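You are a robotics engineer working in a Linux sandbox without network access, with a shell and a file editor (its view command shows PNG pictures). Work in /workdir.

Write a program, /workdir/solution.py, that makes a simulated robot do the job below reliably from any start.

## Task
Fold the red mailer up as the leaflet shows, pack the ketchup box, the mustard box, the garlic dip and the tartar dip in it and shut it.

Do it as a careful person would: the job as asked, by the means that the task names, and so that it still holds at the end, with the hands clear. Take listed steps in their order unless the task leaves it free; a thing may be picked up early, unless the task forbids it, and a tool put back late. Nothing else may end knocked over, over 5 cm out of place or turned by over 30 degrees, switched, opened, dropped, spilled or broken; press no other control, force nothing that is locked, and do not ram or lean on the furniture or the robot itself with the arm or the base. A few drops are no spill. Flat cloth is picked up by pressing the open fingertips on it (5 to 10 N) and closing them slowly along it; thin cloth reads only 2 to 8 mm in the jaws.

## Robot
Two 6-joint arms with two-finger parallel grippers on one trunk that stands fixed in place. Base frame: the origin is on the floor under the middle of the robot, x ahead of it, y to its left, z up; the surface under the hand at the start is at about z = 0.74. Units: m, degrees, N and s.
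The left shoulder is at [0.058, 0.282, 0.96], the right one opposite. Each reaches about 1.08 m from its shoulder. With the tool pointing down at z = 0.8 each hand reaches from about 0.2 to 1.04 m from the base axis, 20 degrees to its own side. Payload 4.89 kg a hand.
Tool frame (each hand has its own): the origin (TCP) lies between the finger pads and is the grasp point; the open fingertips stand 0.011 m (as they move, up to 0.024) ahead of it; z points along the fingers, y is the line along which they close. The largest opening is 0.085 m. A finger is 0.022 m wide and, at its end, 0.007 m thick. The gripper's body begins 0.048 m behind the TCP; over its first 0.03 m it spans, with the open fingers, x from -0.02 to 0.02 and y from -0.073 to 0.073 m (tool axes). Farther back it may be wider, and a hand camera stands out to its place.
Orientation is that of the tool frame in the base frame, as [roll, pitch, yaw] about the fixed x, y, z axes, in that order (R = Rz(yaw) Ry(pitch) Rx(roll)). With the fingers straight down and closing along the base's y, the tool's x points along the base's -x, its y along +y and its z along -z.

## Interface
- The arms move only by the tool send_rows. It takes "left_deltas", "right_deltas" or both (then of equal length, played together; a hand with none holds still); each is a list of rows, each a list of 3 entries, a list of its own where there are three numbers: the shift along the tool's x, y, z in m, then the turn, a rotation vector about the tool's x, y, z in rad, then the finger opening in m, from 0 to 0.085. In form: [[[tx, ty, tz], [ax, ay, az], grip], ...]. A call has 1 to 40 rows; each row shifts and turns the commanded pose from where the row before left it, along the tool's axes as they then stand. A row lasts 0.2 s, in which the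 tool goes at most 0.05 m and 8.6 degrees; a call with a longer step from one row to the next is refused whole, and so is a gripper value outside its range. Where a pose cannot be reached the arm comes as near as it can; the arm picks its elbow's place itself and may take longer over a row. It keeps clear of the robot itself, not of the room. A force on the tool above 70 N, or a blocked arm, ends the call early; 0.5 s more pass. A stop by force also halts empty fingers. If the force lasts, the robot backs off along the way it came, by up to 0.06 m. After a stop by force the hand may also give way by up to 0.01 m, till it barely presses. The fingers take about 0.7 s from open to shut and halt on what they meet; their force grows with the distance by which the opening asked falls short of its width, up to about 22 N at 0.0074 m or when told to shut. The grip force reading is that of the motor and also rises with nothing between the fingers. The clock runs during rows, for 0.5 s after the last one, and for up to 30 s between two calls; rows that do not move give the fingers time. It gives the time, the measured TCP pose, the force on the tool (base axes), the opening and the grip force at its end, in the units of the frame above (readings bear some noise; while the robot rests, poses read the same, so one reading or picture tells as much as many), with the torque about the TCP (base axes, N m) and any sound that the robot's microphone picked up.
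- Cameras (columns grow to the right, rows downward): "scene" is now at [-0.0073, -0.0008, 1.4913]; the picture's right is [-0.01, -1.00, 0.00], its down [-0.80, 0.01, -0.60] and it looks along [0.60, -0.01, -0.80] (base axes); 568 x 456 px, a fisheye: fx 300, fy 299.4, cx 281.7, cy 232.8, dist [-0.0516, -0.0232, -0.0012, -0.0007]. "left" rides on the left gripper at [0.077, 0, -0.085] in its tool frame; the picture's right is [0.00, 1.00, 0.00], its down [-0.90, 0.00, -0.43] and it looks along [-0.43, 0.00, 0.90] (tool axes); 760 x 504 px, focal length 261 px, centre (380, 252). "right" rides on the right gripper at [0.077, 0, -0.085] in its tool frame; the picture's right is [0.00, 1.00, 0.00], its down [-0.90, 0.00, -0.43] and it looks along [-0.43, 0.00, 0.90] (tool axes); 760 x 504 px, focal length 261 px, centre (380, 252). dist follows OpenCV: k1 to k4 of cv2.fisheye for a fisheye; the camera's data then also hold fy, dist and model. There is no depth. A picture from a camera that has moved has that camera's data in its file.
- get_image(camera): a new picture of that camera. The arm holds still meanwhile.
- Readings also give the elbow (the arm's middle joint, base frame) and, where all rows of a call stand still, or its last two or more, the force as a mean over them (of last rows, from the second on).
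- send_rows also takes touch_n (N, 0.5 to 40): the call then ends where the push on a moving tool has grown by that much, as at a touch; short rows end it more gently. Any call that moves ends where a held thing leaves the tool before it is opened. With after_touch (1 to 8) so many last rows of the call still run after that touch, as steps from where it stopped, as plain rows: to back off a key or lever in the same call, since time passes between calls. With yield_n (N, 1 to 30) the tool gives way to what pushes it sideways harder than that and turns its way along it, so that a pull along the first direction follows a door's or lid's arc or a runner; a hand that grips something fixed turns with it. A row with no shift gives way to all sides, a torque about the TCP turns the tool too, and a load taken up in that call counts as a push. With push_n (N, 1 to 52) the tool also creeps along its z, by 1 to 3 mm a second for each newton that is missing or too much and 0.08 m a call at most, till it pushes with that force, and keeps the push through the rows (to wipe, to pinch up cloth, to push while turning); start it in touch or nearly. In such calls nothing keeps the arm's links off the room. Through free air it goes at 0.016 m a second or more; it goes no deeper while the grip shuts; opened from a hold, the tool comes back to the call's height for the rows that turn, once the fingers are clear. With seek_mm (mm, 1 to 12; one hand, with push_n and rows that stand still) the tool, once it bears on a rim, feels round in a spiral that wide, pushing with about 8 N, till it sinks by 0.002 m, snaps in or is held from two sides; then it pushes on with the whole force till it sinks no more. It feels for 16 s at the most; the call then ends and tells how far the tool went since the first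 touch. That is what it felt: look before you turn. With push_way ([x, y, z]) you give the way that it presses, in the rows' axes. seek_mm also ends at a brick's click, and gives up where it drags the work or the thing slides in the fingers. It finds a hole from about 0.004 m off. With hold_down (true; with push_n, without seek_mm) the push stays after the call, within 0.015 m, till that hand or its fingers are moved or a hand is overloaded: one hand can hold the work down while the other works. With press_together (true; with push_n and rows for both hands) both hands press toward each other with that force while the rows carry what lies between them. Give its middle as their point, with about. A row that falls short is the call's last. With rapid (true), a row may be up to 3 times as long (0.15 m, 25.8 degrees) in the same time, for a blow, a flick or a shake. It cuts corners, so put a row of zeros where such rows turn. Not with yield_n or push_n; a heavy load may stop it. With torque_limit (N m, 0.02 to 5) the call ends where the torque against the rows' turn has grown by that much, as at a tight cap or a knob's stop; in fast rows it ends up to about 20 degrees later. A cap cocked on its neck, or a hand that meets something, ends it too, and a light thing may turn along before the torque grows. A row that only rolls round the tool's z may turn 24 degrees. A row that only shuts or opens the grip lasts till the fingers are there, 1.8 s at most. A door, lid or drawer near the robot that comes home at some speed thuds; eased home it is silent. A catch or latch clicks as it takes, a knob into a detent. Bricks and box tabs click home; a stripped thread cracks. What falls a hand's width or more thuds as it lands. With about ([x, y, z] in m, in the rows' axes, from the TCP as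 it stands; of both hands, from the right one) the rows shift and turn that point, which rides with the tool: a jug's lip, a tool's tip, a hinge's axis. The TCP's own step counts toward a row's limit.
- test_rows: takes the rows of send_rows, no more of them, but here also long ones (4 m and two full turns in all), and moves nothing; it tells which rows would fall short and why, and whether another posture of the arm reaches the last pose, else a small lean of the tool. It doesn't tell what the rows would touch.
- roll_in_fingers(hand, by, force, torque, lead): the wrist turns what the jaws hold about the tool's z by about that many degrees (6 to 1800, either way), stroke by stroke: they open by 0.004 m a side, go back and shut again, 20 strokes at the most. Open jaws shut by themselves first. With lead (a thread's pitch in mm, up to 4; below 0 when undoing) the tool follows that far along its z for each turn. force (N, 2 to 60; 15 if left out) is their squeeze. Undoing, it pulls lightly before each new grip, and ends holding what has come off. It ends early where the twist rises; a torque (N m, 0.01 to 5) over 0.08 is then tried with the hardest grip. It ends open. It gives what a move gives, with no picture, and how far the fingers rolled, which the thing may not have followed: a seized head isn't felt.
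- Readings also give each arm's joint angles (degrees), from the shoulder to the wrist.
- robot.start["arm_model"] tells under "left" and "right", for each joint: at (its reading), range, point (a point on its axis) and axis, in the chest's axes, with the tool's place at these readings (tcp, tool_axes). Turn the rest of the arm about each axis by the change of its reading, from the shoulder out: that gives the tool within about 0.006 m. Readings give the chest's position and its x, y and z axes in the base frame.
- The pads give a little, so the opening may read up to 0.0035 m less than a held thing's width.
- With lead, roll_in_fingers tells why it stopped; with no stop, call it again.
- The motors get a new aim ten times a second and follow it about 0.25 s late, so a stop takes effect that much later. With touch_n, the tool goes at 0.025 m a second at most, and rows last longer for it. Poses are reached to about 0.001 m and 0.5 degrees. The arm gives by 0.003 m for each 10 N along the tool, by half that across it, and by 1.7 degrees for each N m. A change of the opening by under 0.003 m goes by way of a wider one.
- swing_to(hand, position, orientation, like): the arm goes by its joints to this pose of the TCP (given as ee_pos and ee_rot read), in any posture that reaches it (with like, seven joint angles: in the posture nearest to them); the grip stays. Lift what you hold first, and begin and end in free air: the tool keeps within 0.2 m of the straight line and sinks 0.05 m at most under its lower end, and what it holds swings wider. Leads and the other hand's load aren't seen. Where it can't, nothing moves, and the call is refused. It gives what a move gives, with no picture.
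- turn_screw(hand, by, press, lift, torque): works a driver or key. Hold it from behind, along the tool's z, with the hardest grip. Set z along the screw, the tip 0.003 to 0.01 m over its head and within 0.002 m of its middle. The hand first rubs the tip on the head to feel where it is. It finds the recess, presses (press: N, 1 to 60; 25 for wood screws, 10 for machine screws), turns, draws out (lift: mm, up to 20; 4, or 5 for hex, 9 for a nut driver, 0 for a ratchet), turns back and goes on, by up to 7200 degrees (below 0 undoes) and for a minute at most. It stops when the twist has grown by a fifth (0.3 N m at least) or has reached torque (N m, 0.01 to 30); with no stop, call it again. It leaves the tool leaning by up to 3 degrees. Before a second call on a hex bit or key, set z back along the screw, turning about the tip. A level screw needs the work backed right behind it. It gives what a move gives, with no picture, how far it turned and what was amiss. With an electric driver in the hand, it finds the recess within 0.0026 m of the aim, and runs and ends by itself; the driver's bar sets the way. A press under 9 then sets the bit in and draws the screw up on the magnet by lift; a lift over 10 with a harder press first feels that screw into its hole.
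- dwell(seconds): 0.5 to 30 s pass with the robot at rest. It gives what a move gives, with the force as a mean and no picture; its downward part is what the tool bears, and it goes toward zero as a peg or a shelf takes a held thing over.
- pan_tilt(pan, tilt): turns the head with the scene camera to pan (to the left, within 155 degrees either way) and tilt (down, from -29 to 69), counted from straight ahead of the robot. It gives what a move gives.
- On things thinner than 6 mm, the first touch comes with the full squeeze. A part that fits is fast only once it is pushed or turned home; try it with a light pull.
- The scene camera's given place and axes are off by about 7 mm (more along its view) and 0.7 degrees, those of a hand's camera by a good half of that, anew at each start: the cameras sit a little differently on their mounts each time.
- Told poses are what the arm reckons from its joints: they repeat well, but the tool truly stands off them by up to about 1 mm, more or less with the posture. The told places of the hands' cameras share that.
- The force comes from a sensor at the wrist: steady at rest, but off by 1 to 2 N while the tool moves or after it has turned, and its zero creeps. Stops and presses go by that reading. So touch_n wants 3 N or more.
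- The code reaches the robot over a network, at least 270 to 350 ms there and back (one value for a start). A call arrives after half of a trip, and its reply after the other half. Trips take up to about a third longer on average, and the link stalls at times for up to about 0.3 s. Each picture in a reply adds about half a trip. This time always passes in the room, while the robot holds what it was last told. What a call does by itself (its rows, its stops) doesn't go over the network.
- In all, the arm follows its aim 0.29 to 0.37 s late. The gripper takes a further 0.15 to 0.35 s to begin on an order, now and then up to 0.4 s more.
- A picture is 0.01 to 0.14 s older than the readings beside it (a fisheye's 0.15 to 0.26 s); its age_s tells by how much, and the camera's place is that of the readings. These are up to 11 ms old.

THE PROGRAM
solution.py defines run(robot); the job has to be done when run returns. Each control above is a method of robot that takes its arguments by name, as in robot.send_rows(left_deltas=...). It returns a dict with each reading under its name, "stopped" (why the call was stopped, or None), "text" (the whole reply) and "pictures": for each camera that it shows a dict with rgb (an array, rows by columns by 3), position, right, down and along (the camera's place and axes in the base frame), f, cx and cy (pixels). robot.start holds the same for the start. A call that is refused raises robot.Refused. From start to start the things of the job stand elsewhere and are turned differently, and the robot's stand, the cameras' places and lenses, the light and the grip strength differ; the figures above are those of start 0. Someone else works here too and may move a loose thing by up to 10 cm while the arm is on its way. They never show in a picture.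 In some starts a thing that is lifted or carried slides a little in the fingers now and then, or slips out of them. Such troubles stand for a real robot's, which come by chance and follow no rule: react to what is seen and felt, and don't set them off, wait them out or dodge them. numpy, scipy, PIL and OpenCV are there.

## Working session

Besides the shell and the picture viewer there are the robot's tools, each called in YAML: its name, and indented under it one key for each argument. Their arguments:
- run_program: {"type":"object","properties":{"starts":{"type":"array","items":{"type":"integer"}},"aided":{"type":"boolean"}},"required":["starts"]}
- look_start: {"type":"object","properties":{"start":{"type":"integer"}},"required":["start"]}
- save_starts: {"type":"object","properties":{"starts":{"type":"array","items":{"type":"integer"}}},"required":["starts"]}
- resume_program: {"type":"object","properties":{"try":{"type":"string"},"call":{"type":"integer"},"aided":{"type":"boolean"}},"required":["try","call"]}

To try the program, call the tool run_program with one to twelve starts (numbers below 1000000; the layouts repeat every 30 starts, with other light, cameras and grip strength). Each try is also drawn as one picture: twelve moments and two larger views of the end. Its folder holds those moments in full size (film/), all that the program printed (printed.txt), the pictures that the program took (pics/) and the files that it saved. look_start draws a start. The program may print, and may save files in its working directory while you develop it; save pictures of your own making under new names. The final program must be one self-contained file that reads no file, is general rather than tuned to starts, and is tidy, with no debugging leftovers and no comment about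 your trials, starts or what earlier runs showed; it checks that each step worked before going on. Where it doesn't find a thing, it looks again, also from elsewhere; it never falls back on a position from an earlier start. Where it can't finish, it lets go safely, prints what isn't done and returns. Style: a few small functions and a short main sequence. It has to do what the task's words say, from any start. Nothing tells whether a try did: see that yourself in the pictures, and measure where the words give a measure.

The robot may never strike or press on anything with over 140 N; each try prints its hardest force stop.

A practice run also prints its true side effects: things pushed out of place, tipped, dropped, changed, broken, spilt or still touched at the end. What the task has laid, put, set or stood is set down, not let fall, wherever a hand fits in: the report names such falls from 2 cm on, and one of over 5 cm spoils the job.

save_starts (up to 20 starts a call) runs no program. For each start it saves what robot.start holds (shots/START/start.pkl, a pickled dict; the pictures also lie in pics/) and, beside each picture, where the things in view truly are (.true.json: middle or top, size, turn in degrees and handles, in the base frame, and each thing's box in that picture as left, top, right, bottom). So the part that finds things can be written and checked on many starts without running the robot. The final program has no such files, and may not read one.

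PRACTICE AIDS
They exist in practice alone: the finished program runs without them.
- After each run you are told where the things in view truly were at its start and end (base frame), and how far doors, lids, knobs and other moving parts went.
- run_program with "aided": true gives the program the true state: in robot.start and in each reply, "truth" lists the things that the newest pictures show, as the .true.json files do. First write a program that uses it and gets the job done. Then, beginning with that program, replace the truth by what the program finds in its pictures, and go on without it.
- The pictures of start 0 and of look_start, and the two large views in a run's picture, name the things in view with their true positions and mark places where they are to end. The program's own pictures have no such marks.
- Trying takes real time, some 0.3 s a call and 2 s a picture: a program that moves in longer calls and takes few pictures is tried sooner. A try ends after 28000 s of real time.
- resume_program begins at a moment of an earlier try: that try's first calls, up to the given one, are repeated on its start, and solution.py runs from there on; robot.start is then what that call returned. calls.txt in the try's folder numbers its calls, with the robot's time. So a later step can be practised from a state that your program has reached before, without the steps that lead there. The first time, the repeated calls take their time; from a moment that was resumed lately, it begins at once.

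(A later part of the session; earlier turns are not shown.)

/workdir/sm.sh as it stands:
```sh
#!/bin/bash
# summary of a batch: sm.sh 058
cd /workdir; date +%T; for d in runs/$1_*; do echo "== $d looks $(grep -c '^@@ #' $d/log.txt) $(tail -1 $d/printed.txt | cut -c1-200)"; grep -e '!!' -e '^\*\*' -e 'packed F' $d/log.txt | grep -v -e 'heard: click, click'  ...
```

run_program:
  starts: [13,28,16,8,2,5]
  aided: true

```text
start 13: the program ran to its end; ended at 46 s after 26 calls; force stops 0; side effects: none; picture: runs/058_start13/film.png
truly, at the start (base frame, m): red mailer middle [0.501, 0.198, 0.741], turned 53.0 degrees; ketchup box middle [0.344, -0.303, 0.758], turned 170.0 degrees; red mailer inside top [0.498, 0.2, 0.743], turned 53.0 degrees; mustard box middle [0.369, -0.221, 0.758], turned 170.0 degrees; garlic dip middle [0.477, -0.329, 0.758], turned 80.0 degrees; tartar dip middle [0.492, -0.246, 0.758], turned 80.0 degrees; mailer leaflet middle [0.727, -0.213, 0.873], turned -104.0 degrees; red mailer right front ear middle [0.662, 0.244, 0.741], turned to -0.0 degrees (shut 90.0, open 0.0); red mailer right outer wall middle [0.588, 0.311, 0.741], turned to 0.0 degrees (shut 90.0, open 0.0); red mailer right wall top middle [0.611, 0.341, 0.741], turned to 0.0 degrees (shut 90.0, open 0.0); red mailer front wall middle [0.581, 0.136, 0.741], turned to 0.0 degrees (shut 90.0, open 0.0); red mailer right inner wall middle [0.633, 0.371, 0.741], turned to 0.0 degrees (shut 90.0, open 0.0); sampler tray middle [0.415, -0.275, 0.748], turned 80.0 degrees; red mailer right back ear middle [0.504, 0.365, 0.741], turned to 0.0 degrees (shut 90.0, open 0.0); red mailer back wall middle [0.421, 0.259, 0.741], turned to -0.0 degrees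 (shut 90.0, open 0.0); teal t-shirt middle [0.411, -0.569, 0.784], its own corners (two of the hem, then the upper outer ends) [[0.423, -0.638, 0.741], [0.419, -0.428, 0.749], [0.472, -0.515, 0.741], [0.462, -0.554, 0.741]], the middle of its top edge [0.484, -0.499, 0.741], 14% lying open
truly, at the end (base frame, m): red mailer middle [0.475, 0.169, 0.742], turned 6.0 degrees; ketchup box middle [0.344, -0.303, 0.758], turned 170.0 degrees; red mailer inside top [0.475, 0.173, 0.743], turned 6.0 degrees; mustard box middle [0.369, -0.221, 0.758], turned 170.0 degrees; garlic dip middle [0.477, -0.329, 0.758], turned 80.0 degrees; tartar dip middle [0.492, -0.246, 0.758], turned 80.0 degrees; red mailer back wall middle [0.464, 0.27, 0.741], turned to -0.0 degrees (shut 90.0, open 0.0); red mailer front wall middle [0.486, 0.069, 0.742], turned to 0.0 degrees (shut 90.0, open 0.0); red mailer lid middle [0.453, 0.369, 0.742], turned to 0.0 degrees (shut 90.0, open 0.0); red mailer left back ear middle [0.33, 0.253, 0.742], turned to 0.0 degrees (shut 90.0, open 0.0); red mailer right back ear middle [0.598, 0.284, 0.742], turned to 0.0 degrees (shut 90.0, open 0.0); red mailer left outer wall middle [0.333, 0.153, 0.742], turned to -0.0 degrees (shut 90.0, open 0.0); red mailer left lid wing middle [0.33, 0.356, 0.742], turned to 0.0 degrees (shut 90.0, open 0.0); red mailer left front ear middle [0.352, 0.055, 0.742], turned to 0.0 degrees (shut 90.0, open 0.0); red mailer right lid wing middle [0.575, 0.384, 0.742], turned to 0.0 degrees (shut 90.0, open 0.0); red mailer right outer wall middle [0.617, 0.186, 0.742], turned to -0.0 degrees (shut 90.0, open 0.0)
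truly, parts that move: red mailer right front ear turns from 90 (shut) to 0 (open) degrees: -0 at the start, -0 to -0 on the way, 0 at the end; red mailer right outer wall turns from 90 (shut) to 0 (open) degrees: 0 at the start, 0 to 0 on the way, -0 at the end; red mailer right wall top turns from 90 (shut) to 0 (open) degrees: 0 at the start, 0 to 0 on the way, 0 at the end; red mailer front wall turns from 90 (shut) to 0 (open) degrees: 0 at the start, 0 to 0 on the way, 0 at the end; red mailer right inner wall turns from 90 (shut) to 0 (open) degrees: 0 at the start, 0 to 0 on the way, 0 at the end; red mailer right back ear turns from 90 (shut) to 0 (open) degrees: 0 at the start, 0 to 0 on the way, 0 at the end; red mailer back wall turns from 90 (shut) to 0 (open) degrees: -0 at the start, -0 to -0 on the way, -0 at the end; red mailer right lid wing turns from 90 (shut) to 0 (open) degrees: 0 at the start, 0 to 0 on the way, 0 at the end
Not done: folding the mailer up, packing the sauces, shutting the mailer (lay_out: out of reach).

start 28: the program ran to its end; ended at 109 s after 54 calls; force stops 2, the hardest at 70 N; side effects: none; picture: runs/058_start28/film.png
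truly, at the start (base frame, m): red mailer middle [0.57, 0.299, 0.741], turned 27.0 degrees; ketchup box middle [0.58, -0.271, 0.758], turned -106.0 degrees; red mailer inside top [0.568, 0.303, 0.743], turned 27.0 degrees; mustard box middle [0.501, -0.239, 0.758], turned -106.0 degrees; garlic dip middle [0.619, -0.142, 0.758], turned 164.0 degrees; tartar dip middle [0.538, -0.119, 0.758], turned 164.0 degrees; red mailer front wall middle [0.616, 0.21, 0.741], turned to 0.0 degrees (shut 90.0, open 0.0); red mailer right front ear middle [0.735, 0.273, 0.741], turned to -0.0 degrees (shut 90.0, open 0.0); red mailer left front ear middle [0.496, 0.149, 0.741], turned to -0.0 degrees (shut 90.0, open 0.0); red mailer right outer wall middle [0.696, 0.365, 0.741], turned to 0.0 degrees (shut 90.0, open 0.0); sampler tray middle [0.559, -0.198, 0.748], turned 164.0 degrees; red mailer left outer wall middle [0.443, 0.234, 0.741], turned to 0.0 degrees (shut 90.0, open 0.0); red mailer back wall middle [0.523, 0.389, 0.741], turned to -0.0 degrees (shut 90.0, open 0.0); red mailer right wall top middle [0.73, 0.383, 0.741], turned to 0.0 degrees (shut 90.0, open 0.0); red mailer left wall top middle [0.409, 0.216, 0.741], turned to 0.0 degrees (shut 90.0, open 0.0); red mailer right back ear middle [0.643, 0.45, 0.741], turned to 0.0 degrees (shut 90.0, open 0.0)
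truly, at the end (base frame, m): red mailer middle [0.512, 0.261, 0.742], turned -36.0 degrees; ketchup box middle [0.58, -0.271, 0.758], turned -106.0 degrees; red mailer inside top [0.515, 0.264, 0.743], turned -36.0 degrees; mustard box middle [0.501, -0.239, 0.758], turned -106.0 degrees; garlic dip middle [0.619, -0.142, 0.758], turned 164.0 degrees; tartar dip middle [0.538, -0.119, 0.758], turned 164.0 degrees; red mailer right front ear middle [0.562, 0.101, 0.742], turned to 0.0 degrees (shut 90.0, open 0.0); red mailer left back ear middle [0.462, 0.421, 0.742], turned to -0.0 degrees (shut 90.0, open 0.0); red mailer left outer wall middle [0.397, 0.345, 0.742], turned to -0.0 degrees (shut 90.0, open 0.0); red mailer left wall top middle [0.366, 0.367, 0.742], turned to 0.0 degrees (shut 90.0, open 0.0); red mailer right wall top middle [0.658, 0.154, 0.742], turned to 0.0 degrees (shut 90.0, open 0.0); red mailer right outer wall middle [0.628, 0.176, 0.742], turned to 0.0 degrees (shut 90.0, open 0.0); red mailer right inner wall middle [0.688, 0.132, 0.742], turned to 0.0 degrees (shut 90.0, open 0.0); red mailer left inner wall middle [0.336, 0.389, 0.742], turned to 0.0 degrees (shut 90.0, open 0.0); red mailer left lid wing middle [0.532, 0.496, 0.742], turned to 0.0 degrees (shut 90.0, open 0.0); red mailer back wall middle [0.572, 0.342, 0.741], turned to 0.0 degrees (shut 90.0, open 0.0)
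truly, parts that move: red mailer front wall turns from 90 (shut) to 0 (open) degrees: 0 at the start, 0 to 0 on the way, -0 at the end; red mailer right front ear turns from 90 (shut) to 0 (open) degrees: -0 at the start, -0 to -0 on the way, 0 at the end; red mailer left front ear turns from 90 (shut) to 0 (open) degrees: -0 at the start, -0 to -0 on the way, 0 at the end; red mailer right outer wall turns from 90 (shut) to 0 (open) degrees: 0 at the start, 0 to 0 on the way, 0 at the end; red mailer left outer wall turns from 90 (shut) to 0 (open) degrees: 0 at the start, 0 to 0 on the way, -0 at the end; red mailer back wall turns from 90 (shut) to 0 (open) degrees: -0 at the start, -0 to -0 on the way, 0 at the end; red mailer right wall top turns from 90 (shut) to 0 (open) degrees: 0 at the start, 0 to 0 on the way, 0 at the end; red mailer left wall top turns from 90 (shut) to 0 (open) degrees: 0 at the start, 0 to 0 on the way, 0 at the end
Not done: folding the mailer up, packing the sauces, shutting the mailer (lay_out: stopped in row 19 (left hand): the force on the tool passed its limit at 70 N (the readings are from after the stop); the commanded pose is now the measured one).

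start 16: the program ran to its end; ended at 812 s after 355 calls; force stops 0; side effects: none; picture: runs/058_start16/film.png
truly, at the start (base frame, m): red mailer middle [0.495, 0.179, 0.741], turned -63.0 degrees; ketchup box middle [0.544, -0.246, 0.758], turned 0.0 degrees; red mailer inside top [0.498, 0.181, 0.743], turned -63.0 degrees; mustard box middle [0.533, -0.331, 0.758], turned 0.0 degrees; garlic dip middle [0.409, -0.243, 0.758], turned -90.0 degrees; tartar dip middle [0.408, -0.327, 0.758], turned -90.0 degrees; red mailer back wall middle [0.585, 0.225, 0.741], turned to -0.0 degrees (shut 90.0, open 0.0); red mailer lid middle [0.674, 0.27, 0.741], turned to 0.0 degrees (shut 90.0, open 0.0); red mailer right lid wing middle [0.73, 0.16, 0.741], turned to 0.0 degrees (shut 90.0, open 0.0); red mailer right back ear middle [0.644, 0.104, 0.741], turned to 0.0 degrees (shut 90.0, open 0.0); red mailer tuck flap middle [0.759, 0.313, 0.741], turned to -0.0 degrees (shut 90.0, open 0.0); red mailer left lid wing middle [0.619, 0.38, 0.741], turned to 0.0 degrees (shut 90.0, open 0.0); red mailer right outer wall middle [0.559, 0.052, 0.741], turned to 0.0 degrees (shut 90.0, open 0.0); red mailer left back ear middle [0.523, 0.345, 0.741], turned to 0.0 degrees (shut 90.0, open 0.0); red mailer right wall top middle [0.576, 0.018, 0.741], turned to 0.0 degrees (shut 90.0, open 0.0); mailer leaflet middle [0.822, -0.204, 0.873], turned -77.0 degrees
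truly, at the end (base frame, m): red mailer middle [0.609, 0.256, 0.741], turned -86.0 degrees; ketchup box middle [0.609, 0.182, 0.753], turned 4.0 degrees; garlic dip middle [0.634, 0.29, 0.753], turned -87.0 degrees; tartar dip middle [0.57, 0.287, 0.753], turned -87.0 degrees; red mailer left lid wing middle [0.605, 0.353, 0.817], turned to 88.5 degrees (shut 90.0, open 0.0); red mailer left wall top middle [0.601, 0.361, 0.811], turned to 79.7 degrees (shut 90.0, open 0.0); red mailer right lid wing middle [0.619, 0.158, 0.817], turned to 88.5 degrees (shut 90.0, open 0.0); red mailer right wall top middle [0.616, 0.151, 0.811], turned to 77.9 degrees (shut 90.0, open 0.0); red mailer left front ear middle [0.562, 0.358, 0.777], turned to 89.6 degrees (shut 90.0, open 0.0); red mailer right front ear middle [0.577, 0.148, 0.777], turned to 89.6 degrees (shut 90.0, open 0.0); red mailer tuck flap middle [0.54, 0.251, 0.857], turned to 52.7 degrees (shut 90.0, open 0.0); red mailer left outer wall middle [0.601, 0.364, 0.776], turned to 89.6 degrees (shut 90.0, open 0.0); red mailer left inner wall middle [0.602, 0.357, 0.778], turned to 99.6 degrees (shut 90.0, open 0.0); red mailer right outer wall middle [0.617, 0.147, 0.776], turned to 89.7 degrees (shut 90.0, open 0.0); red mailer right inner wall middle [0.616, 0.155, 0.778], turned to 101.4 degrees (shut 90.0, open 0.0); red mailer lid middle [0.625, 0.257, 0.84], turned to 68.5 degrees (shut 90.0, open 0.0)
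truly, parts that move: red mailer back wall turns from 90 (shut) to 0 (open) degrees: -0 at the start, -0 to 149 on the way, 84 at the end; red mailer lid turns from 90 (shut) to 0 (open) degrees: 0 at the start, -36.8 to 85 on the way, 68.5 at the end; red mailer right lid wing turns from 90 (shut) to 0 (open) degrees: 0 at the start, 0 to 92.8 on the way, 88.5 at the end; red mailer right back ear turns from 90 (shut) to 0 (open) degrees: 0 at the start, -30.9 to 156.2 on the way, 89.6 at the end; red mailer tuck flap turns from 90 (shut) to 0 (open) degrees: -0 at the start, -0 to 95.6 on the way, 52.7 at the end; red mailer left lid wing turns from 90 (shut) to 0 (open) degrees: 0 at the start, 0 to 91 on the way, 88.5 at the end; red mailer right outer wall turns from 90 (shut) to 0 (open) degrees: 0 at the start, 0 to 90.2 on the way, 89.7 at the end; red mailer left back ear turns from 90 (shut) to 0 (open) degrees: 0 at the start, -30.9 to 162.1 on the way, 89.6 at the end
Not done: shutting the mailer (shut_lid: it does not stay).

start 8: the program ran to its end; ended at 880 s after 431 calls; force stops 3, the hardest at 70 N; side effects: none; picture: runs/058_start8/film.png
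truly, at the start (base frame, m): red mailer middle [0.441, 0.232, 0.741], turned -37.0 degrees; ketchup box middle [0.443, -0.248, 0.758], turned -174.0 degrees; red mailer inside top [0.444, 0.235, 0.743], turned -37.0 degrees; mustard box middle [0.444, -0.163, 0.758], turned -174.0 degrees; garlic dip middle [0.577, -0.236, 0.758], turned 96.0 degrees; tartar dip middle [0.568, -0.152, 0.758], turned 96.0 degrees; mailer leaflet middle [0.758, -0.199, 0.873], turned -91.0 degrees; red mailer right back ear middle [0.609, 0.229, 0.741], turned to 0.0 degrees (shut 90.0, open 0.0); sampler tray middle [0.503, -0.202, 0.748], turned 96.0 degrees; red mailer right lid wing middle [0.661, 0.318, 0.741], turned to 0.0 degrees (shut 90.0, open 0.0); red mailer right wall top middle [0.585, 0.122, 0.741], turned to 0.0 degrees (shut 90.0, open 0.0); red mailer right outer wall middle [0.555, 0.145, 0.741], turned to 0.0 degrees (shut 90.0, open 0.0); red mailer right inner wall middle [0.615, 0.1, 0.741], turned to 0.0 degrees (shut 90.0, open 0.0); red mailer back wall middle [0.502, 0.312, 0.741], turned to -0.0 degrees (shut 90.0, open 0.0); red mailer lid middle [0.562, 0.391, 0.741], turned to 0.0 degrees (shut 90.0, open 0.0); red mailer right front ear middle [0.488, 0.071, 0.741], turned to -0.0 degrees (shut 90.0, open 0.0)
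truly, at the end (base frame, m): red mailer middle [0.604, 0.25, 0.741], turned -86.0 degrees; ketchup box middle [0.609, 0.179, 0.753], turned -173.0 degrees; red mailer inside top [0.608, 0.251, 0.743], turned -86.0 degrees; mustard box middle [0.6, 0.223, 0.753], turned -176.0 degrees; garlic dip middle [0.63, 0.285, 0.753], turned 101.0 degrees; tartar dip middle [0.566, 0.281, 0.753], turned 98.0 degrees; red mailer right lid wing middle [0.633, 0.151, 0.862], turned to 79.9 degrees (shut 90.0, open 0.0); red mailer left lid wing middle [0.62, 0.353, 0.862], turned to 80.1 degrees (shut 90.0, open 0.0); red mailer right wall top middle [0.61, 0.145, 0.811], turned to 79.4 degrees (shut 90.0, open 0.0); red mailer left wall top middle [0.597, 0.355, 0.811], turned to 84.3 degrees (shut 90.0, open 0.0); red mailer tuck flap middle [0.599, 0.25, 0.945], turned to 41.0 degrees (shut 90.0, open 0.0); red mailer right front ear middle [0.571, 0.143, 0.777], turned to 89.6 degrees (shut 90.0, open 0.0); red mailer left front ear middle [0.558, 0.353, 0.777], turned to 89.6 degrees (shut 90.0, open 0.0); red mailer right outer wall middle [0.611, 0.142, 0.776], turned to 89.6 degrees (shut 90.0, open 0.0); red mailer right inner wall middle [0.61, 0.149, 0.778], turned to 99.9 degrees (shut 90.0, open 0.0); red mailer left outer wall middle [0.596, 0.359, 0.776], turned to 89.6 degrees (shut 90.0, open 0.0)
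truly, parts that move: red mailer right back ear turns from 90 (shut) to 0 (open) degrees: 0 at the start, -32.6 to 155.4 on the way, 89.6 at the end; red mailer right lid wing turns from 90 (shut) to 0 (open) degrees: 0 at the start, 0 to 92.9 on the way, 79.9 at the end; red mailer right wall top turns from 90 (shut) to 0 (open) degrees: 0 at the start, -1.5 to 80.7 on the way, 79.4 at the end; red mailer right outer wall turns from 90 (shut) to 0 (open) degrees: 0 at the start, 0 to 90 on the way, 89.6 at the end; red mailer right inner wall turns from 90 (shut) to 0 (open) degrees: 0 at the start, 0 to 110.7 on the way, 99.9 at the end; red mailer back wall turns from 90 (shut) to 0 (open) degrees: -0 at the start, -0 to 149.6 on the way, 86.2 at the end; red mailer lid turns from 90 (shut) to 0 (open) degrees: 0 at the start, -37.4 to 43.8 on the way, 25.4 at the end; red mailer right front ear turns from 90 (shut) to 0 (open) degrees: -0 at the start, -78.4 to 159.4 on the way, 89.6 at the end
Not done: shutting the mailer (fold_wings: out of reach).

start 2: the program ran to its end; ended at 831 s after 395 calls; force stops 1, the hardest at 70 N; side effects: none; picture: runs/058_start2/film.png
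truly, at the start (base frame, m): red mailer middle [0.381, 0.187, 0.741], turned -90.0 degrees; ketchup box middle [0.465, -0.179, 0.758], turned 32.0 degrees; red mailer inside top [0.385, 0.186, 0.743], turned -90.0 degrees; mustard box middle [0.502, -0.257, 0.758], turned 32.0 degrees; garlic dip middle [0.35, -0.249, 0.758], turned -58.0 degrees; tartar dip middle [0.394, -0.32, 0.758], turned -58.0 degrees; mailer leaflet middle [0.718, -0.28, 0.873], turned -87.0 degrees; red mailer lid middle [0.582, 0.186, 0.741], turned to 0.0 degrees (shut 90.0, open 0.0); red mailer tuck flap middle [0.678, 0.186, 0.741], turned to -0.0 degrees (shut 90.0, open 0.0); red mailer right lid wing middle [0.583, 0.063, 0.741], turned to 0.0 degrees (shut 90.0, open 0.0); red mailer back wall middle [0.482, 0.186, 0.741], turned to -0.0 degrees (shut 90.0, open 0.0); red mailer left lid wing middle [0.583, 0.309, 0.741], turned to 0.0 degrees (shut 90.0, open 0.0); red mailer right back ear middle [0.481, 0.051, 0.741], turned to 0.0 degrees (shut 90.0, open 0.0); red mailer left back ear middle [0.481, 0.321, 0.741], turned to 0.0 degrees (shut 90.0, open 0.0); sampler tray middle [0.431, -0.248, 0.748], turned -58.0 degrees; teal t-shirt middle [0.411, -0.619, 0.784], its own corners (two of the hem, then the upper outer ends) [[0.423, -0.688, 0.741], [0.419, -0.478, 0.749], [0.472, -0.565, 0.741], [0.462, -0.604, 0.741]], the middle of its top edge [0.484, -0.549, 0.741], 14% lying open
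truly, at the end (base frame, m): red mailer middle [0.604, 0.233, 0.741], turned -92.0 degrees; ketchup box middle [0.603, 0.159, 0.753], turned -1.0 degrees; red mailer right wall top middle [0.601, 0.128, 0.811], turned to 78.4 degrees (shut 90.0, open 0.0); red mailer left wall top middle [0.607, 0.338, 0.811], turned to 81.4 degrees (shut 90.0, open 0.0); red mailer right lid wing middle [0.605, 0.135, 0.798], turned to 88.9 degrees (shut 90.0, open 0.0); red mailer left lid wing middle [0.611, 0.33, 0.798], turned to 88.9 degrees (shut 90.0, open 0.0); red mailer right front ear middle [0.562, 0.129, 0.778], turned to 89.6 degrees (shut 90.0, open 0.0); red mailer left front ear middle [0.567, 0.339, 0.778], turned to 89.5 degrees (shut 90.0, open 0.0); red mailer right outer wall middle [0.601, 0.124, 0.776], turned to 89.7 degrees (shut 90.0, open 0.0); red mailer right inner wall middle [0.601, 0.131, 0.778], turned to 100.9 degrees (shut 90.0, open 0.0); red mailer left outer wall middle [0.607, 0.341, 0.776], turned to 89.6 degrees (shut 90.0, open 0.0); red mailer left inner wall middle [0.607, 0.334, 0.778], turned to 97.9 degrees (shut 90.0, open 0.0); red mailer lid middle [0.614, 0.233, 0.823], turned to 84.4 degrees (shut 90.0, open 0.0); red mailer tuck flap middle [0.544, 0.234, 0.806], turned to 89.2 degrees (shut 90.0, open 0.0); red mailer front wall middle [0.534, 0.235, 0.776], turned to 84.4 degrees (shut 90.0, open 0.0); red mailer back wall middle [0.674, 0.231, 0.776], turned to 84.1 degrees (shut 90.0, open 0.0)
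truly, parts that move: red mailer lid turns from 90 (shut) to 0 (open) degrees: 0 at the start, -37.6 to 84.9 on the way, 84.4 at the end; red mailer tuck flap turns from 90 (shut) to 0 (open) degrees: -0 at the start, -0 to 99.7 on the way, 89.2 at the end; red mailer right lid wing turns from 90 (shut) to 0 (open) degrees: 0 at the start, 0 to 91.7 on the way, 88.9 at the end; red mailer back wall turns from 90 (shut) to 0 (open) degrees: -0 at the start, -0 to 149.7 on the way, 84.1 at the end; red mailer left lid wing turns from 90 (shut) to 0 (open) degrees: 0 at the start, 0 to 95 on the way, 88.9 at the end; red mailer right back ear turns from 90 (shut) to 0 (open) degrees: 0 at the start, -27.7 to 154.5 on the way, 89.6 at the end; red mailer left back ear turns from 90 (shut) to 0 (open) degrees: 0 at the start, -32.9 to 159.5 on the way, 89.5 at the end; red mailer left outer wall turns from 90 (shut) to 0 (open) degrees: 0 at the start, 0 to 90.4 on the way, 89.6 at the end
Not done: shutting the mailer (shut_lid: it does not stay).

start 5: the program ran to its end; ended at 113 s after 64 calls; force stops 0; side effects: sampler is still touched; picture: runs/058_start5/film.png
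truly, at the start (base frame, m): red mailer middle [0.429, 0.349, 0.741], turned -113.0 degrees; ketchup box middle [0.447, -0.158, 0.758], turned -54.0 degrees; red mailer inside top [0.433, 0.348, 0.743], turned -113.0 degrees; mustard box middle [0.372, -0.2, 0.758], turned -54.0 degrees; garlic dip middle [0.37, -0.048, 0.758], turned -144.0 degrees; tartar dip middle [0.302, -0.096, 0.758], turned -144.0 degrees; mailer leaflet middle [0.68, -0.111, 0.873], turned -95.0 degrees; red mailer left lid wing middle [0.663, 0.383, 0.741], turned to 0.0 degrees (shut 90.0, open 0.0); red mailer left back ear middle [0.574, 0.434, 0.741], turned to 0.0 degrees (shut 90.0, open 0.0); red mailer lid middle [0.614, 0.27, 0.741], turned to 0.0 degrees (shut 90.0, open 0.0); red mailer left outer wall middle [0.485, 0.481, 0.741], turned to 0.0 degrees (shut 90.0, open 0.0); red mailer left wall top middle [0.5, 0.515, 0.741], turned to 0.0 degrees (shut 90.0, open 0.0); red mailer back wall middle [0.522, 0.309, 0.741], turned to -0.0 degrees (shut 90.0, open 0.0); red mailer left inner wall middle [0.515, 0.55, 0.741], turned to 0.0 degrees (shut 90.0, open 0.0); red mailer tuck flap middle [0.702, 0.233, 0.741], turned to -0.0 degrees (shut 90.0, open 0.0); sampler tray middle [0.376, -0.129, 0.748], turned -144.0 degrees
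truly, at the end (base frame, m): red mailer middle [0.431, 0.328, 0.741], turned -91.0 degrees; red mailer inside top [0.435, 0.328, 0.743], turned -91.0 degrees; garlic dip middle [0.37, -0.048, 0.758], turned -144.0 degrees; red mailer front wall middle [0.33, 0.33, 0.742], turned to 0.1 degrees (shut 90.0, open 0.0); red mailer right outer wall middle [0.428, 0.185, 0.742], turned to 0.3 degrees (shut 90.0, open 0.0); red mailer right front ear middle [0.329, 0.195, 0.742], turned to 0.0 degrees (shut 90.0, open 0.0); red mailer back wall middle [0.532, 0.326, 0.742], turned to 0.0 degrees (shut 90.0, open 0.0); red mailer left front ear middle [0.334, 0.465, 0.742], turned to 0.0 degrees (shut 90.0, open 0.0); red mailer left outer wall middle [0.434, 0.471, 0.741], turned to 0.0 degrees (shut 90.0, open 0.0); red mailer right wall top middle [0.427, 0.147, 0.742], turned to -0.0 degrees (shut 90.0, open 0.0); red mailer right back ear middle [0.528, 0.191, 0.742], turned to 0.1 degrees (shut 90.0, open 0.0); red mailer left wall top middle [0.435, 0.509, 0.742], turned to 0.0 degrees (shut 90.0, open 0.0); red mailer left back ear middle [0.534, 0.461, 0.742], turned to 0.0 degrees (shut 90.0, open 0.0); red mailer right inner wall middle [0.427, 0.11, 0.742], turned to -0.0 degrees (shut 90.0, open 0.0); red mailer left inner wall middle [0.436, 0.546, 0.742], turned to -0.0 degrees (shut 90.0, open 0.0); red mailer lid middle [0.632, 0.324, 0.742], turned to -0.0 degrees (shut 90.0, open 0.0)
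truly, parts that move: red mailer left lid wing turns from 90 (shut) to 0 (open) degrees: 0 at the start, 0 to 0.1 on the way, 0.1 at the end; red mailer left back ear turns from 90 (shut) to 0 (open) degrees: 0 at the start, 0 to 0 on the way, 0 at the end; red mailer lid turns from 90 (shut) to 0 (open) degrees: 0 at the start, 0 to 0 on the way, -0 at the end; red mailer left outer wall turns from 90 (shut) to 0 (open) degrees: 0 at the start, 0 to 0 on the way, 0 at the end; red mailer left wall top turns from 90 (shut) to 0 (open) degrees: 0 at the start, 0 to 0 on the way, 0 at the end; red mailer back wall turns from 90 (shut) to 0 (open) degrees: -0 at the start, -0 to -0 on the way, 0 at the end; red mailer left inner wall turns from 90 (shut) to 0 (open) degrees: 0 at the start, 0 to 0 on the way, -0 at the end; red mailer tuck flap turns from 90 (shut) to 0 (open) degrees: -0 at the start, -0 to 95.2 on the way, 46.7 at the end
Not done: folding the mailer up, packing the sauces, shutting the mailer (out of reach).
```

```bash
cd /workdir && ./sm.sh 058
```

```text
01:47:35
== runs/058_start13 looks 1 Not done: folding the mailer up, packing the sauces, shutting the mailer (lay_out: out of reach).
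#12 29s slide_blank |l[91,4,122] w0 F[1,-1,3] |r[-89,7,122] w0 F[4,4,-2] !!left hand out of reach, : row 6 (row 6: the arm would meet the other arm; short by 0.013 m and 3.0 degrees) !!right hand out of reach, : row 6 (row 6: the 
** #12 lay_out FAILED out of reach
#14 31s recover |l[91,3,122] w0 F[1,-1,2] !!left hand out of reach, : row 1 (row 1: the arm would meet the other arm; short by 0.013 m and 0.0 degrees) 
#15 32s let_go |l[91,3,122] w0 F[0,-1,2] !!left hand out of reach, : row 1 (row 1: the arm would meet the other arm; short by 0.03 m and 0.0 degrees) 
#17 35s recover |r[-89,8,122] w0 F[4,4,-3] !!right hand out of reach, : row 1 (row 1: the arm would meet the other arm; short by 0.013 m and 0.0 degrees) 
#19 38s survey |l[458,259,250] w0 F[0,0,3] |r[475,80,271] w0 F[-4,3,-3] !!left hand out of reach, : row 4 (row 4: the arm would meet the other arm; short by 0.015 m and 0.0 degrees) 
** #19 survey FAILED out of reach
** #19 lay_out FAILED out of reach
#22 41s survey |l[459,260,264] w0 F[0,0,3] |r[475,80,285] w0 F[-4,3,-3] !!left hand out of reach, : row 1 (row 1: the arm would meet the other arm; short by 0.01 m and 0.0 degrees) 
** #22 survey FAILED out of reach
** #22 lay_out FAILED out of reach
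== runs/058_start16 looks 22 Not done: shutting the mailer (shut_lid: it does not stay).
** #198 pack FAILED it has been moved
packed False ketchup box
== runs/058_start2 looks 24 Not done: shutting the mailer (shut_lid: it does not stay).
#57 126s lift_edge |r[-143,-23,1] w0 F[-1,0,4] !!stopped in row 3 (left hand): the force on the tool passed its limit at 70 N  LBE=-26 M=[435,241,741,2,0] RBE=-26
** #57 lift_front FAILED stopped in row 3 (left hand): the force on the tool passed its limit at 70 N (the readings are from after the stop); the commanded pose is now the measured one
#302 626s fold_wings |l[40,96,160] w3 F[-1,0,4] |r[40,-96,162] w3 F[0,1,3] !!stopped in row 5 (left hand): the held thing left the tool L=-5 M=[431,236,742,2,0] gar=[466,271,754,-60,0] ket=[439,162,753,2,0] mus=[439,211,754,0,0] t
** #302 fold_wings FAILED stopped in row 5 (left hand): the held thing left the tool; the commanded pose is now the measured one
#324 672s fold_wings |l[-73,143,153] w14 F[-1,1,-1] !!left hand out of reach, : row 2 (row 2: the arm would meet the robot's body; short by 0.012 m and 0.0 degrees) 
** #324 fold_wings FAILED out of reach
#326 675s recover |l[-74,144,153] w26 F[-1,0,-1] !!left hand out of reach, : row 1 (row 1: the arm would meet the robot's body; short by 0.013 m and 0.0 degrees) 
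#327 676s let_go |l[-74,144,155] w26 F[-1,0,0] !!left hand out of reach, : row 1 (row 1: the arm would meet the robot's body; short by 0.027 m and 0.0 degrees) 
== runs/058_start28 looks 3 Not done: folding the mailer up, packing the sauces, shutting the mailer (lay_out: stopped in row 19 (left hand): the force on the tool passed its limit at 70 N (the readings are from after the stop);
#12 28s slide_blank |l[89,-144,122] w0 F[1,3,3] |r[-85,149,122] w0 F[-1,0,0] !!stopped in row 4 (left hand): the arm was blocked (arm near the other arm) 
** #12 lay_out FAILED stopped in row 4 (left hand): the arm was blocked (arm near the other arm); the commanded pose is now the measured one
#27 58s slide_blank |l[97,177,2] w0 F[1,2,2] |r[-103,-166,3] w0 F[-3,-1,0] !!stopped in row 7 (left hand): the force on the tool passed its limit at 70 N  M=[529,262,742,74,0]
** #27 lay_out FAILED stopped in row 7 (left hand): the force on the tool passed its limit at 70 N (the readings are from after the stop); the commanded pose is now the measured one
#42 91s slide_blank |l[131,157,3] w0 F[0,2,2] |r[-144,-128,3] w0 F[-2,-3,-2] !!stopped in row 19 (left hand): the force on the tool passed its limit at 70 N  M=[512,261,742,54,0]
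** #42 lay_out FAILED stopped in row 19 (left hand): the force on the tool passed its limit at 70 N (the readings are from after the stop); the commanded pose is now the measured one
== runs/058_start5 looks 3 Not done: folding the mailer up, packing the sauces, shutting the mailer (out of reach).
#40 79s fold_back |l[109,184,176] w0 F[-1,1,2] (r[0,-4,16]) !!left hand out of reach, : row 3 (row 3: the arm would meet the other arm; short by 0.015 m and 3.0 degrees) 
** #40 fold_back FAILED out of reach
#42 82s recover |l[109,185,180] w0 F[-1,1,1] (r[0,-4,16]) !!left hand out of reach, : row 1 (row 1: the arm would meet the other arm; short by 0.009 m and 0.0 degrees) 
#45 85s recover |r[-30,-11,6] w0 F[0,-4,14] !!right hand out of reach, : row 1 (row 1: the arm would meet the other arm; short by 0.012 m and 0.0 degrees) 
#46 86s let_go |r[-30,-11,7] w0 F[0,-3,13] !!right hand out of reach, : row 1 (row 1: the arm would meet the other arm; short by 0.035 m and 0.0 degrees) 
#53 100s fold_back |l[124,193,161] w0 F[-2,1,3] (r[-7,-1,32]) !!left hand out of reach, : row 5 (row 5: the arm would meet the other arm; short by 0.015 m and 3.0 degrees) !!the left upper arm leant on something, up to 28 N 
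** #53 fold_back FAILED out of reach
#54 101s recover |l[123,193,161] w0 F[-2,1,2] (r[-5,-5,28]) !!the left upper arm leant on something, up to 19 N 
#55 102s recover |l[124,195,164] w0 F[-2,1,2] (r[-5,-6,28]) !!left hand out of reach, : row 1 (row 1: the arm would meet the other arm; short by 0.009 m and 0.0 degrees) !!the left upper arm leant on something, up to 15 N 
#56 103s let_go |l[123,195,194] w0 F[-1,1,2] (r[-4,-4,29]) !!the left upper arm leant on something, up to 15 N 
#57 105s recover |r[-29,-10,6] w0 F[-4,-4,30] !!the left upper arm leant on something, up to 11 N 
#58 106s recover |r[-29,-10,6] w0 F[-1,-4,26] !!right hand out of reach, : row 1 (row 1: the arm would meet the other arm; short by 0.012 m and 0.0 degrees) !!the right wrist leant on something, up to 11 N 
== runs/058_start8 looks 25 Not done: shutting the mailer (fold_wings: out of reach).
#57 126s lift_edge |r[-144,-23,1] w0 F[0,0,0] !!stopped in row 2 (left hand): the force on the tool passed its limit at 70 N  LBE=-24 M=[446,240,741,2,0]
** #57 lift_front FAILED stopped in row 2 (left hand): the force on the tool passed its limit at 70 N (the readings are from after the stop); the commanded pose is now the measured one
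#123 273s lift_edge |l[-1,268,0] w0 F[1,-3,4] (r[-3,-1,8]) !!stopped in row 2 (left hand): the force on the tool passed its limit at 70 N  
** #123 lift_inner FAILED stopped in row 2 (left hand): the force on the tool passed its limit at 70 N (the readings are from after the stop); the commanded pose is now the measured one
#185 408s lift_edge (l[0,-3,7]) |r[0,-251,35] w0 F[-3,1,4] !!stopped in row 10 (left hand): the force on the tool passed its limit at 70 N  M=[451,249,741,4,0] RIW=3
** #185 lift_inner FAILED stopped in row 10 (left hand): the force on the tool passed its limit at 70 N (the readings are from after the stop); the commanded pose is now the measured one
** #247 pack FAILED it has been moved
packed False ketchup box
#290 607s pack |r[-19,-318,63] w0 F[0,0,-1] !!stopped in row 8 (right hand): the held thing left the tool mus=[450,-136,758,-173,0]
** #290 pack FAILED stopped in row 8 (right hand): the held thing left the tool; the commanded pose is now the measured one
packed False mustard box
#376 769s fold_wings |l[-69,151,153] w14 F[-2,2,1] !!left hand out of reach, : row 2 (row 2: the arm would meet the robot's body; short by 0.005 m and 0.0 degrees) L=42
```

```bash
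cd /workdir && wc -l src/*.py dev/*.py && cat src/a_model.py src/b_see.py
```

```text
  118 src/a_model.py
  131 src/b_see.py
  284 src/c_rig.py
  188 src/d_fold.py
  137 src/e_pack.py
   71 src/f_shut.py
   84 src/g_main.py
   78 dev/dbg.py
   26 dev/e1.py
   42 dev/e2.py
    4 dev/e3.py
   22 dev/e4.py
    8 dev/e5.py
   25 dev/e6.py
  121 dev/lib.py
  174 dev/st.py
    1 dev/t1.py
    1 dev/t2.py
    3 dev/t3.py
    4 dev/t4.py
 1522 total
"""Folds the red mailer, packs the four sauces in it and shuts it.

Lengths are in mm and angles in degrees. Hand poses are given in the mailer's frame: its origin is on
the table under the middle of the mailer's floor, U points to the lid, V to the left and UP upward.
"""
import re
from contextlib import suppress
from dataclasses import dataclass, replace

import cv2
import numpy as np
from scipy.ndimage import map_coordinates
from scipy.spatial.transform import Rotation

U, V, UP = np.eye(3)
TABLE = 740.0
HANDS = ('left', 'right')
OUT = {'left': V, 'right': -V}
OTHER = {'left': 'right', 'right': 'left'}


class Failed(Exception):
    """A step did not come out as it should."""


# ---------------------------------------------------------------- geometry

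def sin(a):
    return np.sin(np.radians(a))


def cos(a):
    return np.cos(np.radians(a))


def wrap(a, period=360):
    return (a + period / 2) % period - period / 2


def unit(v):
    return np.asarray(v, float) / np.linalg.norm(v, axis=-1, keepdims=True)


def turn(axis, a):
    return cv2.Rodrigues(unit(axis) * np.radians(a))[0]


def axes(z, x):
    """Tool axes with the fingers along z and the camera on the side x."""
    z = unit(z)
    x = unit(x - z * (x @ z))
    return np.column_stack([x, np.cross(z, x), z])


def leaning(toward, a, camera):
    """Tool axes with the fingers down and the wrist leaning by a toward a level direction."""
    return turn(np.cross(UP, toward), a) @ axes(-UP, camera)


# ---------------------------------------------------------------- shapes of the things

class Shape:
    """Flat convex panels joined by creases. A state holds x, y, the top's z, yaw and each crease's angle."""

    def __init__(self, panels, thickness, colour, ground=None, stride=8):
        self.panels, self.half = panels, thickness / 2
        self.colour, self.ground, self.stride = colour, ground, stride

    def place(self, state):
        """Each panel's corners in the base frame, and the step from there to either of its faces."""
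        frames = {None: (turn(UP, state['yaw']), np.array([state['x'], state['y'], state['z'] - self.half]))}
        placed = []
        for name, (parent, hinge, outline) in self.panels.items():
            R, t = frames[parent]
            if parent:
                fold = turn(np.cross(hinge, UP), state[name])
                R, t = R @ fold, t + R @ (hinge - fold @ hinge)
            frames[name] = R, t
            placed.append((np.array(outline) @ R[:, :2].T + t, R[:, 2] * self.half))
        return placed

    def rim(self, state, gap=6):
        """Points along all the panels' edges, with each one's direction and step to the faces."""
        parts = []
        for (corners, step), (_, _, outline) in zip(self.place(state), self.panels.values()):
            lengths = np.linalg.norm(np.roll(outline, -1, 0) - outline, axis=1)
            marks = np.r_[0, np.cumsum(lengths)]
            share, edge = np.modf(np.interp(np.arange(gap / 2, marks[-1], gap), marks, np.arange(len(marks))))
            along = (np.roll(corners, -1, 0) - corners)[edge.astype(int)]
            parts.append((corners[edge.astype(int)] + along * share[:, None], unit(along), step + 0 * along))
        return [np.vstack(p) for p in zip(*parts)]


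def mailer_panels():
    """Each panel of the flat blank: the panel it hangs on, where its crease lies, and its outline."""
    def mirrored(*half):
        return list(half) + [(u, -v) for u, v in reversed(half)]

    panels = {'floor': (None, None, mirrored((-66.5, 108.3), (66.5, 108.3))),
              'front': ('floor', U * -66.5, mirrored((-136, 105), (-66.5, 105))),
              'back': ('floor', U * 66.5, mirrored((66.5, 105), (135.3, 105))),
              'lid': ('back', U * 135.3, mirrored((135.3, 97), (264.9, 97))),
              'flap': ('lid', U * 264.9, mirrored((264.9, 92), (306, 92), (321.5, 86), (327.3, 70)))}
    ear = [(69.5, 105), (69.5, 167), (118, 167), (131, 143), (133.5, 105)]
    for h in HANDS:
        for name, parent, hinge, outline in (
                ('front ear', 'front', 105, [(-u, v) for u, v in ear]),
                ('back ear', 'back', 105, ear),
                ('wing', 'lid', 97, [(258, 97), (237, 156.5), (192, 156.5), (166, 140), (147, 120), (138, 97)]),
                ('outer', 'floor', 108.3, [(-68, 108.3), (-68, 177.3), (68, 177.3), (68, 108.3)]),
                ('top', f'{h} outer', 177.3, [(-66, 177.3), (-64, 184), (64, 184), (66, 177.3)]),
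                ('inner', f'{h} top', 184, [(-64, 184), (-62, 251.5), (62, 251.5), (64, 184)])):
            panels[f'{h} {name}'] = (parent, OUT[h] * hinge, [(u, v * OUT[h][1]) for u, v in outline])
    return panels


MAILER = Shape(mailer_panels(), 3, 'red', ground='wood', stride=16)
CREASES = list(MAILER.panels)[1:]


# ---------------------------------------------------------------- seeing

# Bounds of log(red / green) and log(green / blue), counted from those of the table top.
COLOURS = {'wood': [(-0.12, -0.14), (0.2, 0.3)], 'red': [(0.28, -0.6), (9, 0.3)],
           'yellow': [(-0.3, 0.35), (0.4, 9)], 'green': [(-9, -0.05), (-0.4, 9)],
           'blue': [(-9, -9), (-0.3, -0.55)]}


class View:
    """A picture with its camera. mounts holds how far each camera sits off its told place."""

    def __init__(self, name, picture, mounts):
        self.name, self.camera, self.mounts = name, picture, mounts
        self.centre = np.array(picture['position']) * 1000
        self.axes = np.column_stack([picture[k] for k in ('right', 'down', 'along')])
        rgb = cv2.GaussianBlur(np.float32(picture['rgb']), (0, 0), 0.8) + 6
        chroma = np.log(rgb[..., :2] / rgb[..., 1:])
        woody = (abs(chroma - (0.2, 0.38)) < 0.2).all(-1) & (rgb[..., 1] > 60)
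        chroma -= np.median(chroma[woody], 0) if woody.mean() > 0.02 else (0.2, 0.3)
        red, green, blue = cv2.split(rgb)
        chroma[(red > 255) & (green > np.maximum(215, blue + 18)) & (blue > 120)] = 0  # overexposed wood
        self.colour = {k: np.minimum(chroma - low, high - chroma).min(-1) for k, (low, high) in COLOURS.items()}
        self.votes = {k: np.float32(c > 0) - (self.colour['wood'] > 0) for k, c in self.colour.items()}

    def project(self, points, state=None):
        mount = np.array([(state or {}).get((self.name, i), self.mounts.get((self.name, i), 0.0)) for i in range(6)])
        seen = ((points - self.centre) @ self.axes - mount[:3]) @ cv2.Rodrigues(np.radians(mount[3:]))[0]
        c = self.camera
        flat = seen[..., :2] / np.maximum(seen[..., 2:], 10)
        if 'dist' in c:
            r = np.linalg.norm(flat, axis=-1, keepdims=True) + 1e-9
            flat *= np.arctan(r) * np.polyval([*c['dist'][::-1], 1], np.arctan(r) ** 2) / r
        return flat * (c['f'], c.get('fy', c['f'])) + (c['cx'], c['cy'])

    def silhouette(self, shape, state):
        mask = np.zeros(self.colour['red'].shape, np.uint8)
        for corners, step in shape.place(state):
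            pixels = self.project(np.vstack([corners + step, corners - step]), state)
            cv2.fillConvexPoly(mask, cv2.convexHull(np.int32(pixels.round())), 1)
        return mask

    def contour(self, shape, state):
        """The rim's points that lie on the silhouette: their numbers, faces, pixels and outward normals."""
        points, along, step = shape.rim(state)
        pixels = self.project(points, state)
        normal = unit((self.project(points + along, state) - pixels + 1e-9)[:, ::-1] * (1, -1))
        index = np.tile(np.arange(len(points)), 2)
        normal = np.vstack([normal, -normal])
        face = np.sign(((self.project(points + step, state) - pixels)[index] * normal).sum(1))[:, None]
        pixels = self.project(points[index] + face * step[index], state)
        beyond = pixels[:, None] + normal[:, None] * np.array([[1.5], [3], [5]])
        clear = (sample(self.silhouette(shape, state), beyond, 1) == 0).all(1)
        return index[clear], face[clear], pixels[clear], normal[clear]

    def edge_offsets(self, shape, pixels, normal, reach):
        """How far along its normal each point is from the nearest edge of the shape's colour."""
        s = np.arange(-reach, reach + 3.1, 0.5)
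        line = pixels[:, None] + normal[:, None] * s[:, None]
        inside = sample(self.colour[shape.colour], line, np.nan)
        before, after = inside[:, :-6], inside[:, 1:-5]
        edge = (before > 0) & (after <= 0)
        if shape.ground:
            edge &= sample(self.colour[shape.ground], line[:, 6:], -1) > 0
        offsets = np.where(edge, s[:-6] + 0.5 * before / np.maximum(before - after, 1e-9), np.inf)
        return offsets[np.arange(len(offsets)), abs(offsets).argmin(1)]


def sample(image, pixels, outside):
    return map_coordinates(image, [pixels[..., 1], pixels[..., 0]], order=1, cval=outside)


def fit(shape, views, state, slack, reaches=(14, 10, 7, 5, 3, 3)):
    """Moves the values named in slack, the more readily the more slack they have, till the outline lies on the edges seen."""
    keys, sigma = list(slack), np.array(list(slack.values()), float)
    start = np.array([state.get(k, 0.0) for k in keys])
    change = np.zeros(len(keys))

    def moved(by):
        return {**state, **dict(zip(keys, start + sigma * by))}

    def outward(trial, contours):
        points, _, step = shape.rim(trial)
        return np.concatenate([(view.project(points[i] + face * step[i], trial) * normal).sum(1)
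                               for view, (i, face, _, normal) in zip(views, contours)])

    for reach in reaches:
        contours = [view.contour(shape, moved(change)) for view in views]
        offsets = np.concatenate([v.edge_offsets(shape, *c[2:], reach) for v, c in zip(views, contours)])
        found = np.isfinite(offsets)
        now = outward(moved(change), contours)
        slopes = np.array([outward(moved(change + d), contours) - now for d in np.eye(len(keys)) / 100])[:, found] * 100
        update = np.zeros(len(keys))
        for _ in range(4):
            weighted = slopes / (1 + ((offsets[found] - update @ slopes) / (reach / 4)) ** 2)
            update = np.linalg.solve(weighted @ slopes.T + np.eye(len(keys)), weighted @ offsets[found] - change)
        change += update
    return moved(change)


def agreement(shape, views, state, reach=2.5):
    """The share of the outline in plain sight that has an edge right on it."""
    hits = in_sight = 0
    for view in views:
        _, _, pixels, normal = view.contour(shape, state)
        hit = np.isfinite(view.edge_offsets(shape, pixels, normal, reach))
        plain = np.maximum(view.colour[shape.colour], view.colour[shape.ground]) if shape.ground else 1 + 0 * view.colour['red']
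        hits += hit.sum()
        in_sight += (hit | (np.minimum(*[sample(plain, pixels + d * normal, -1) for d in (-3, 3)]) > 0)).sum()
    return hits / (in_sight + 5)


def overlap(shape, views, state):
    """Pixels of the shape's colour within its silhouette, less those of bare table."""
    return sum(cv2.sumElems(view.votes[shape.colour] * view.silhouette(shape, state))[0] for view in views)


def search(shape, views, state, span, yaws):
    """The best of the turns, each at the place within span where the most of the shape shows its colour."""
    home = {**state, 'x': 0, 'y': 0, 'yaw': 0}
    points = np.vstack([0.88 * corners + 0.12 * corners.mean(0) + step for corners, step in shape.place(home)])
    steps = np.arange(-span, span + 1, shape.stride)
    spots = np.array([(state['x'] + a, state['y'] + b, 0) for a in steps for b in steps])
    votes = [cv2.GaussianBlur(view.votes[shape.colour], (0, 0), 2) for view in views]
    best = []
    for yaw in yaws:
        placed = spots[:, None] + points @ turn(UP, yaw).T
        x, y, _ = spots[sum(sample(v, view.project(placed), 0).sum(1) for view, v in zip(views, votes)).argmax()]
        best.append({**state, 'x': x, 'y': y, 'yaw': wrap(yaw)})
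    return max(best, key=lambda trial: overlap(shape, views, trial))
```

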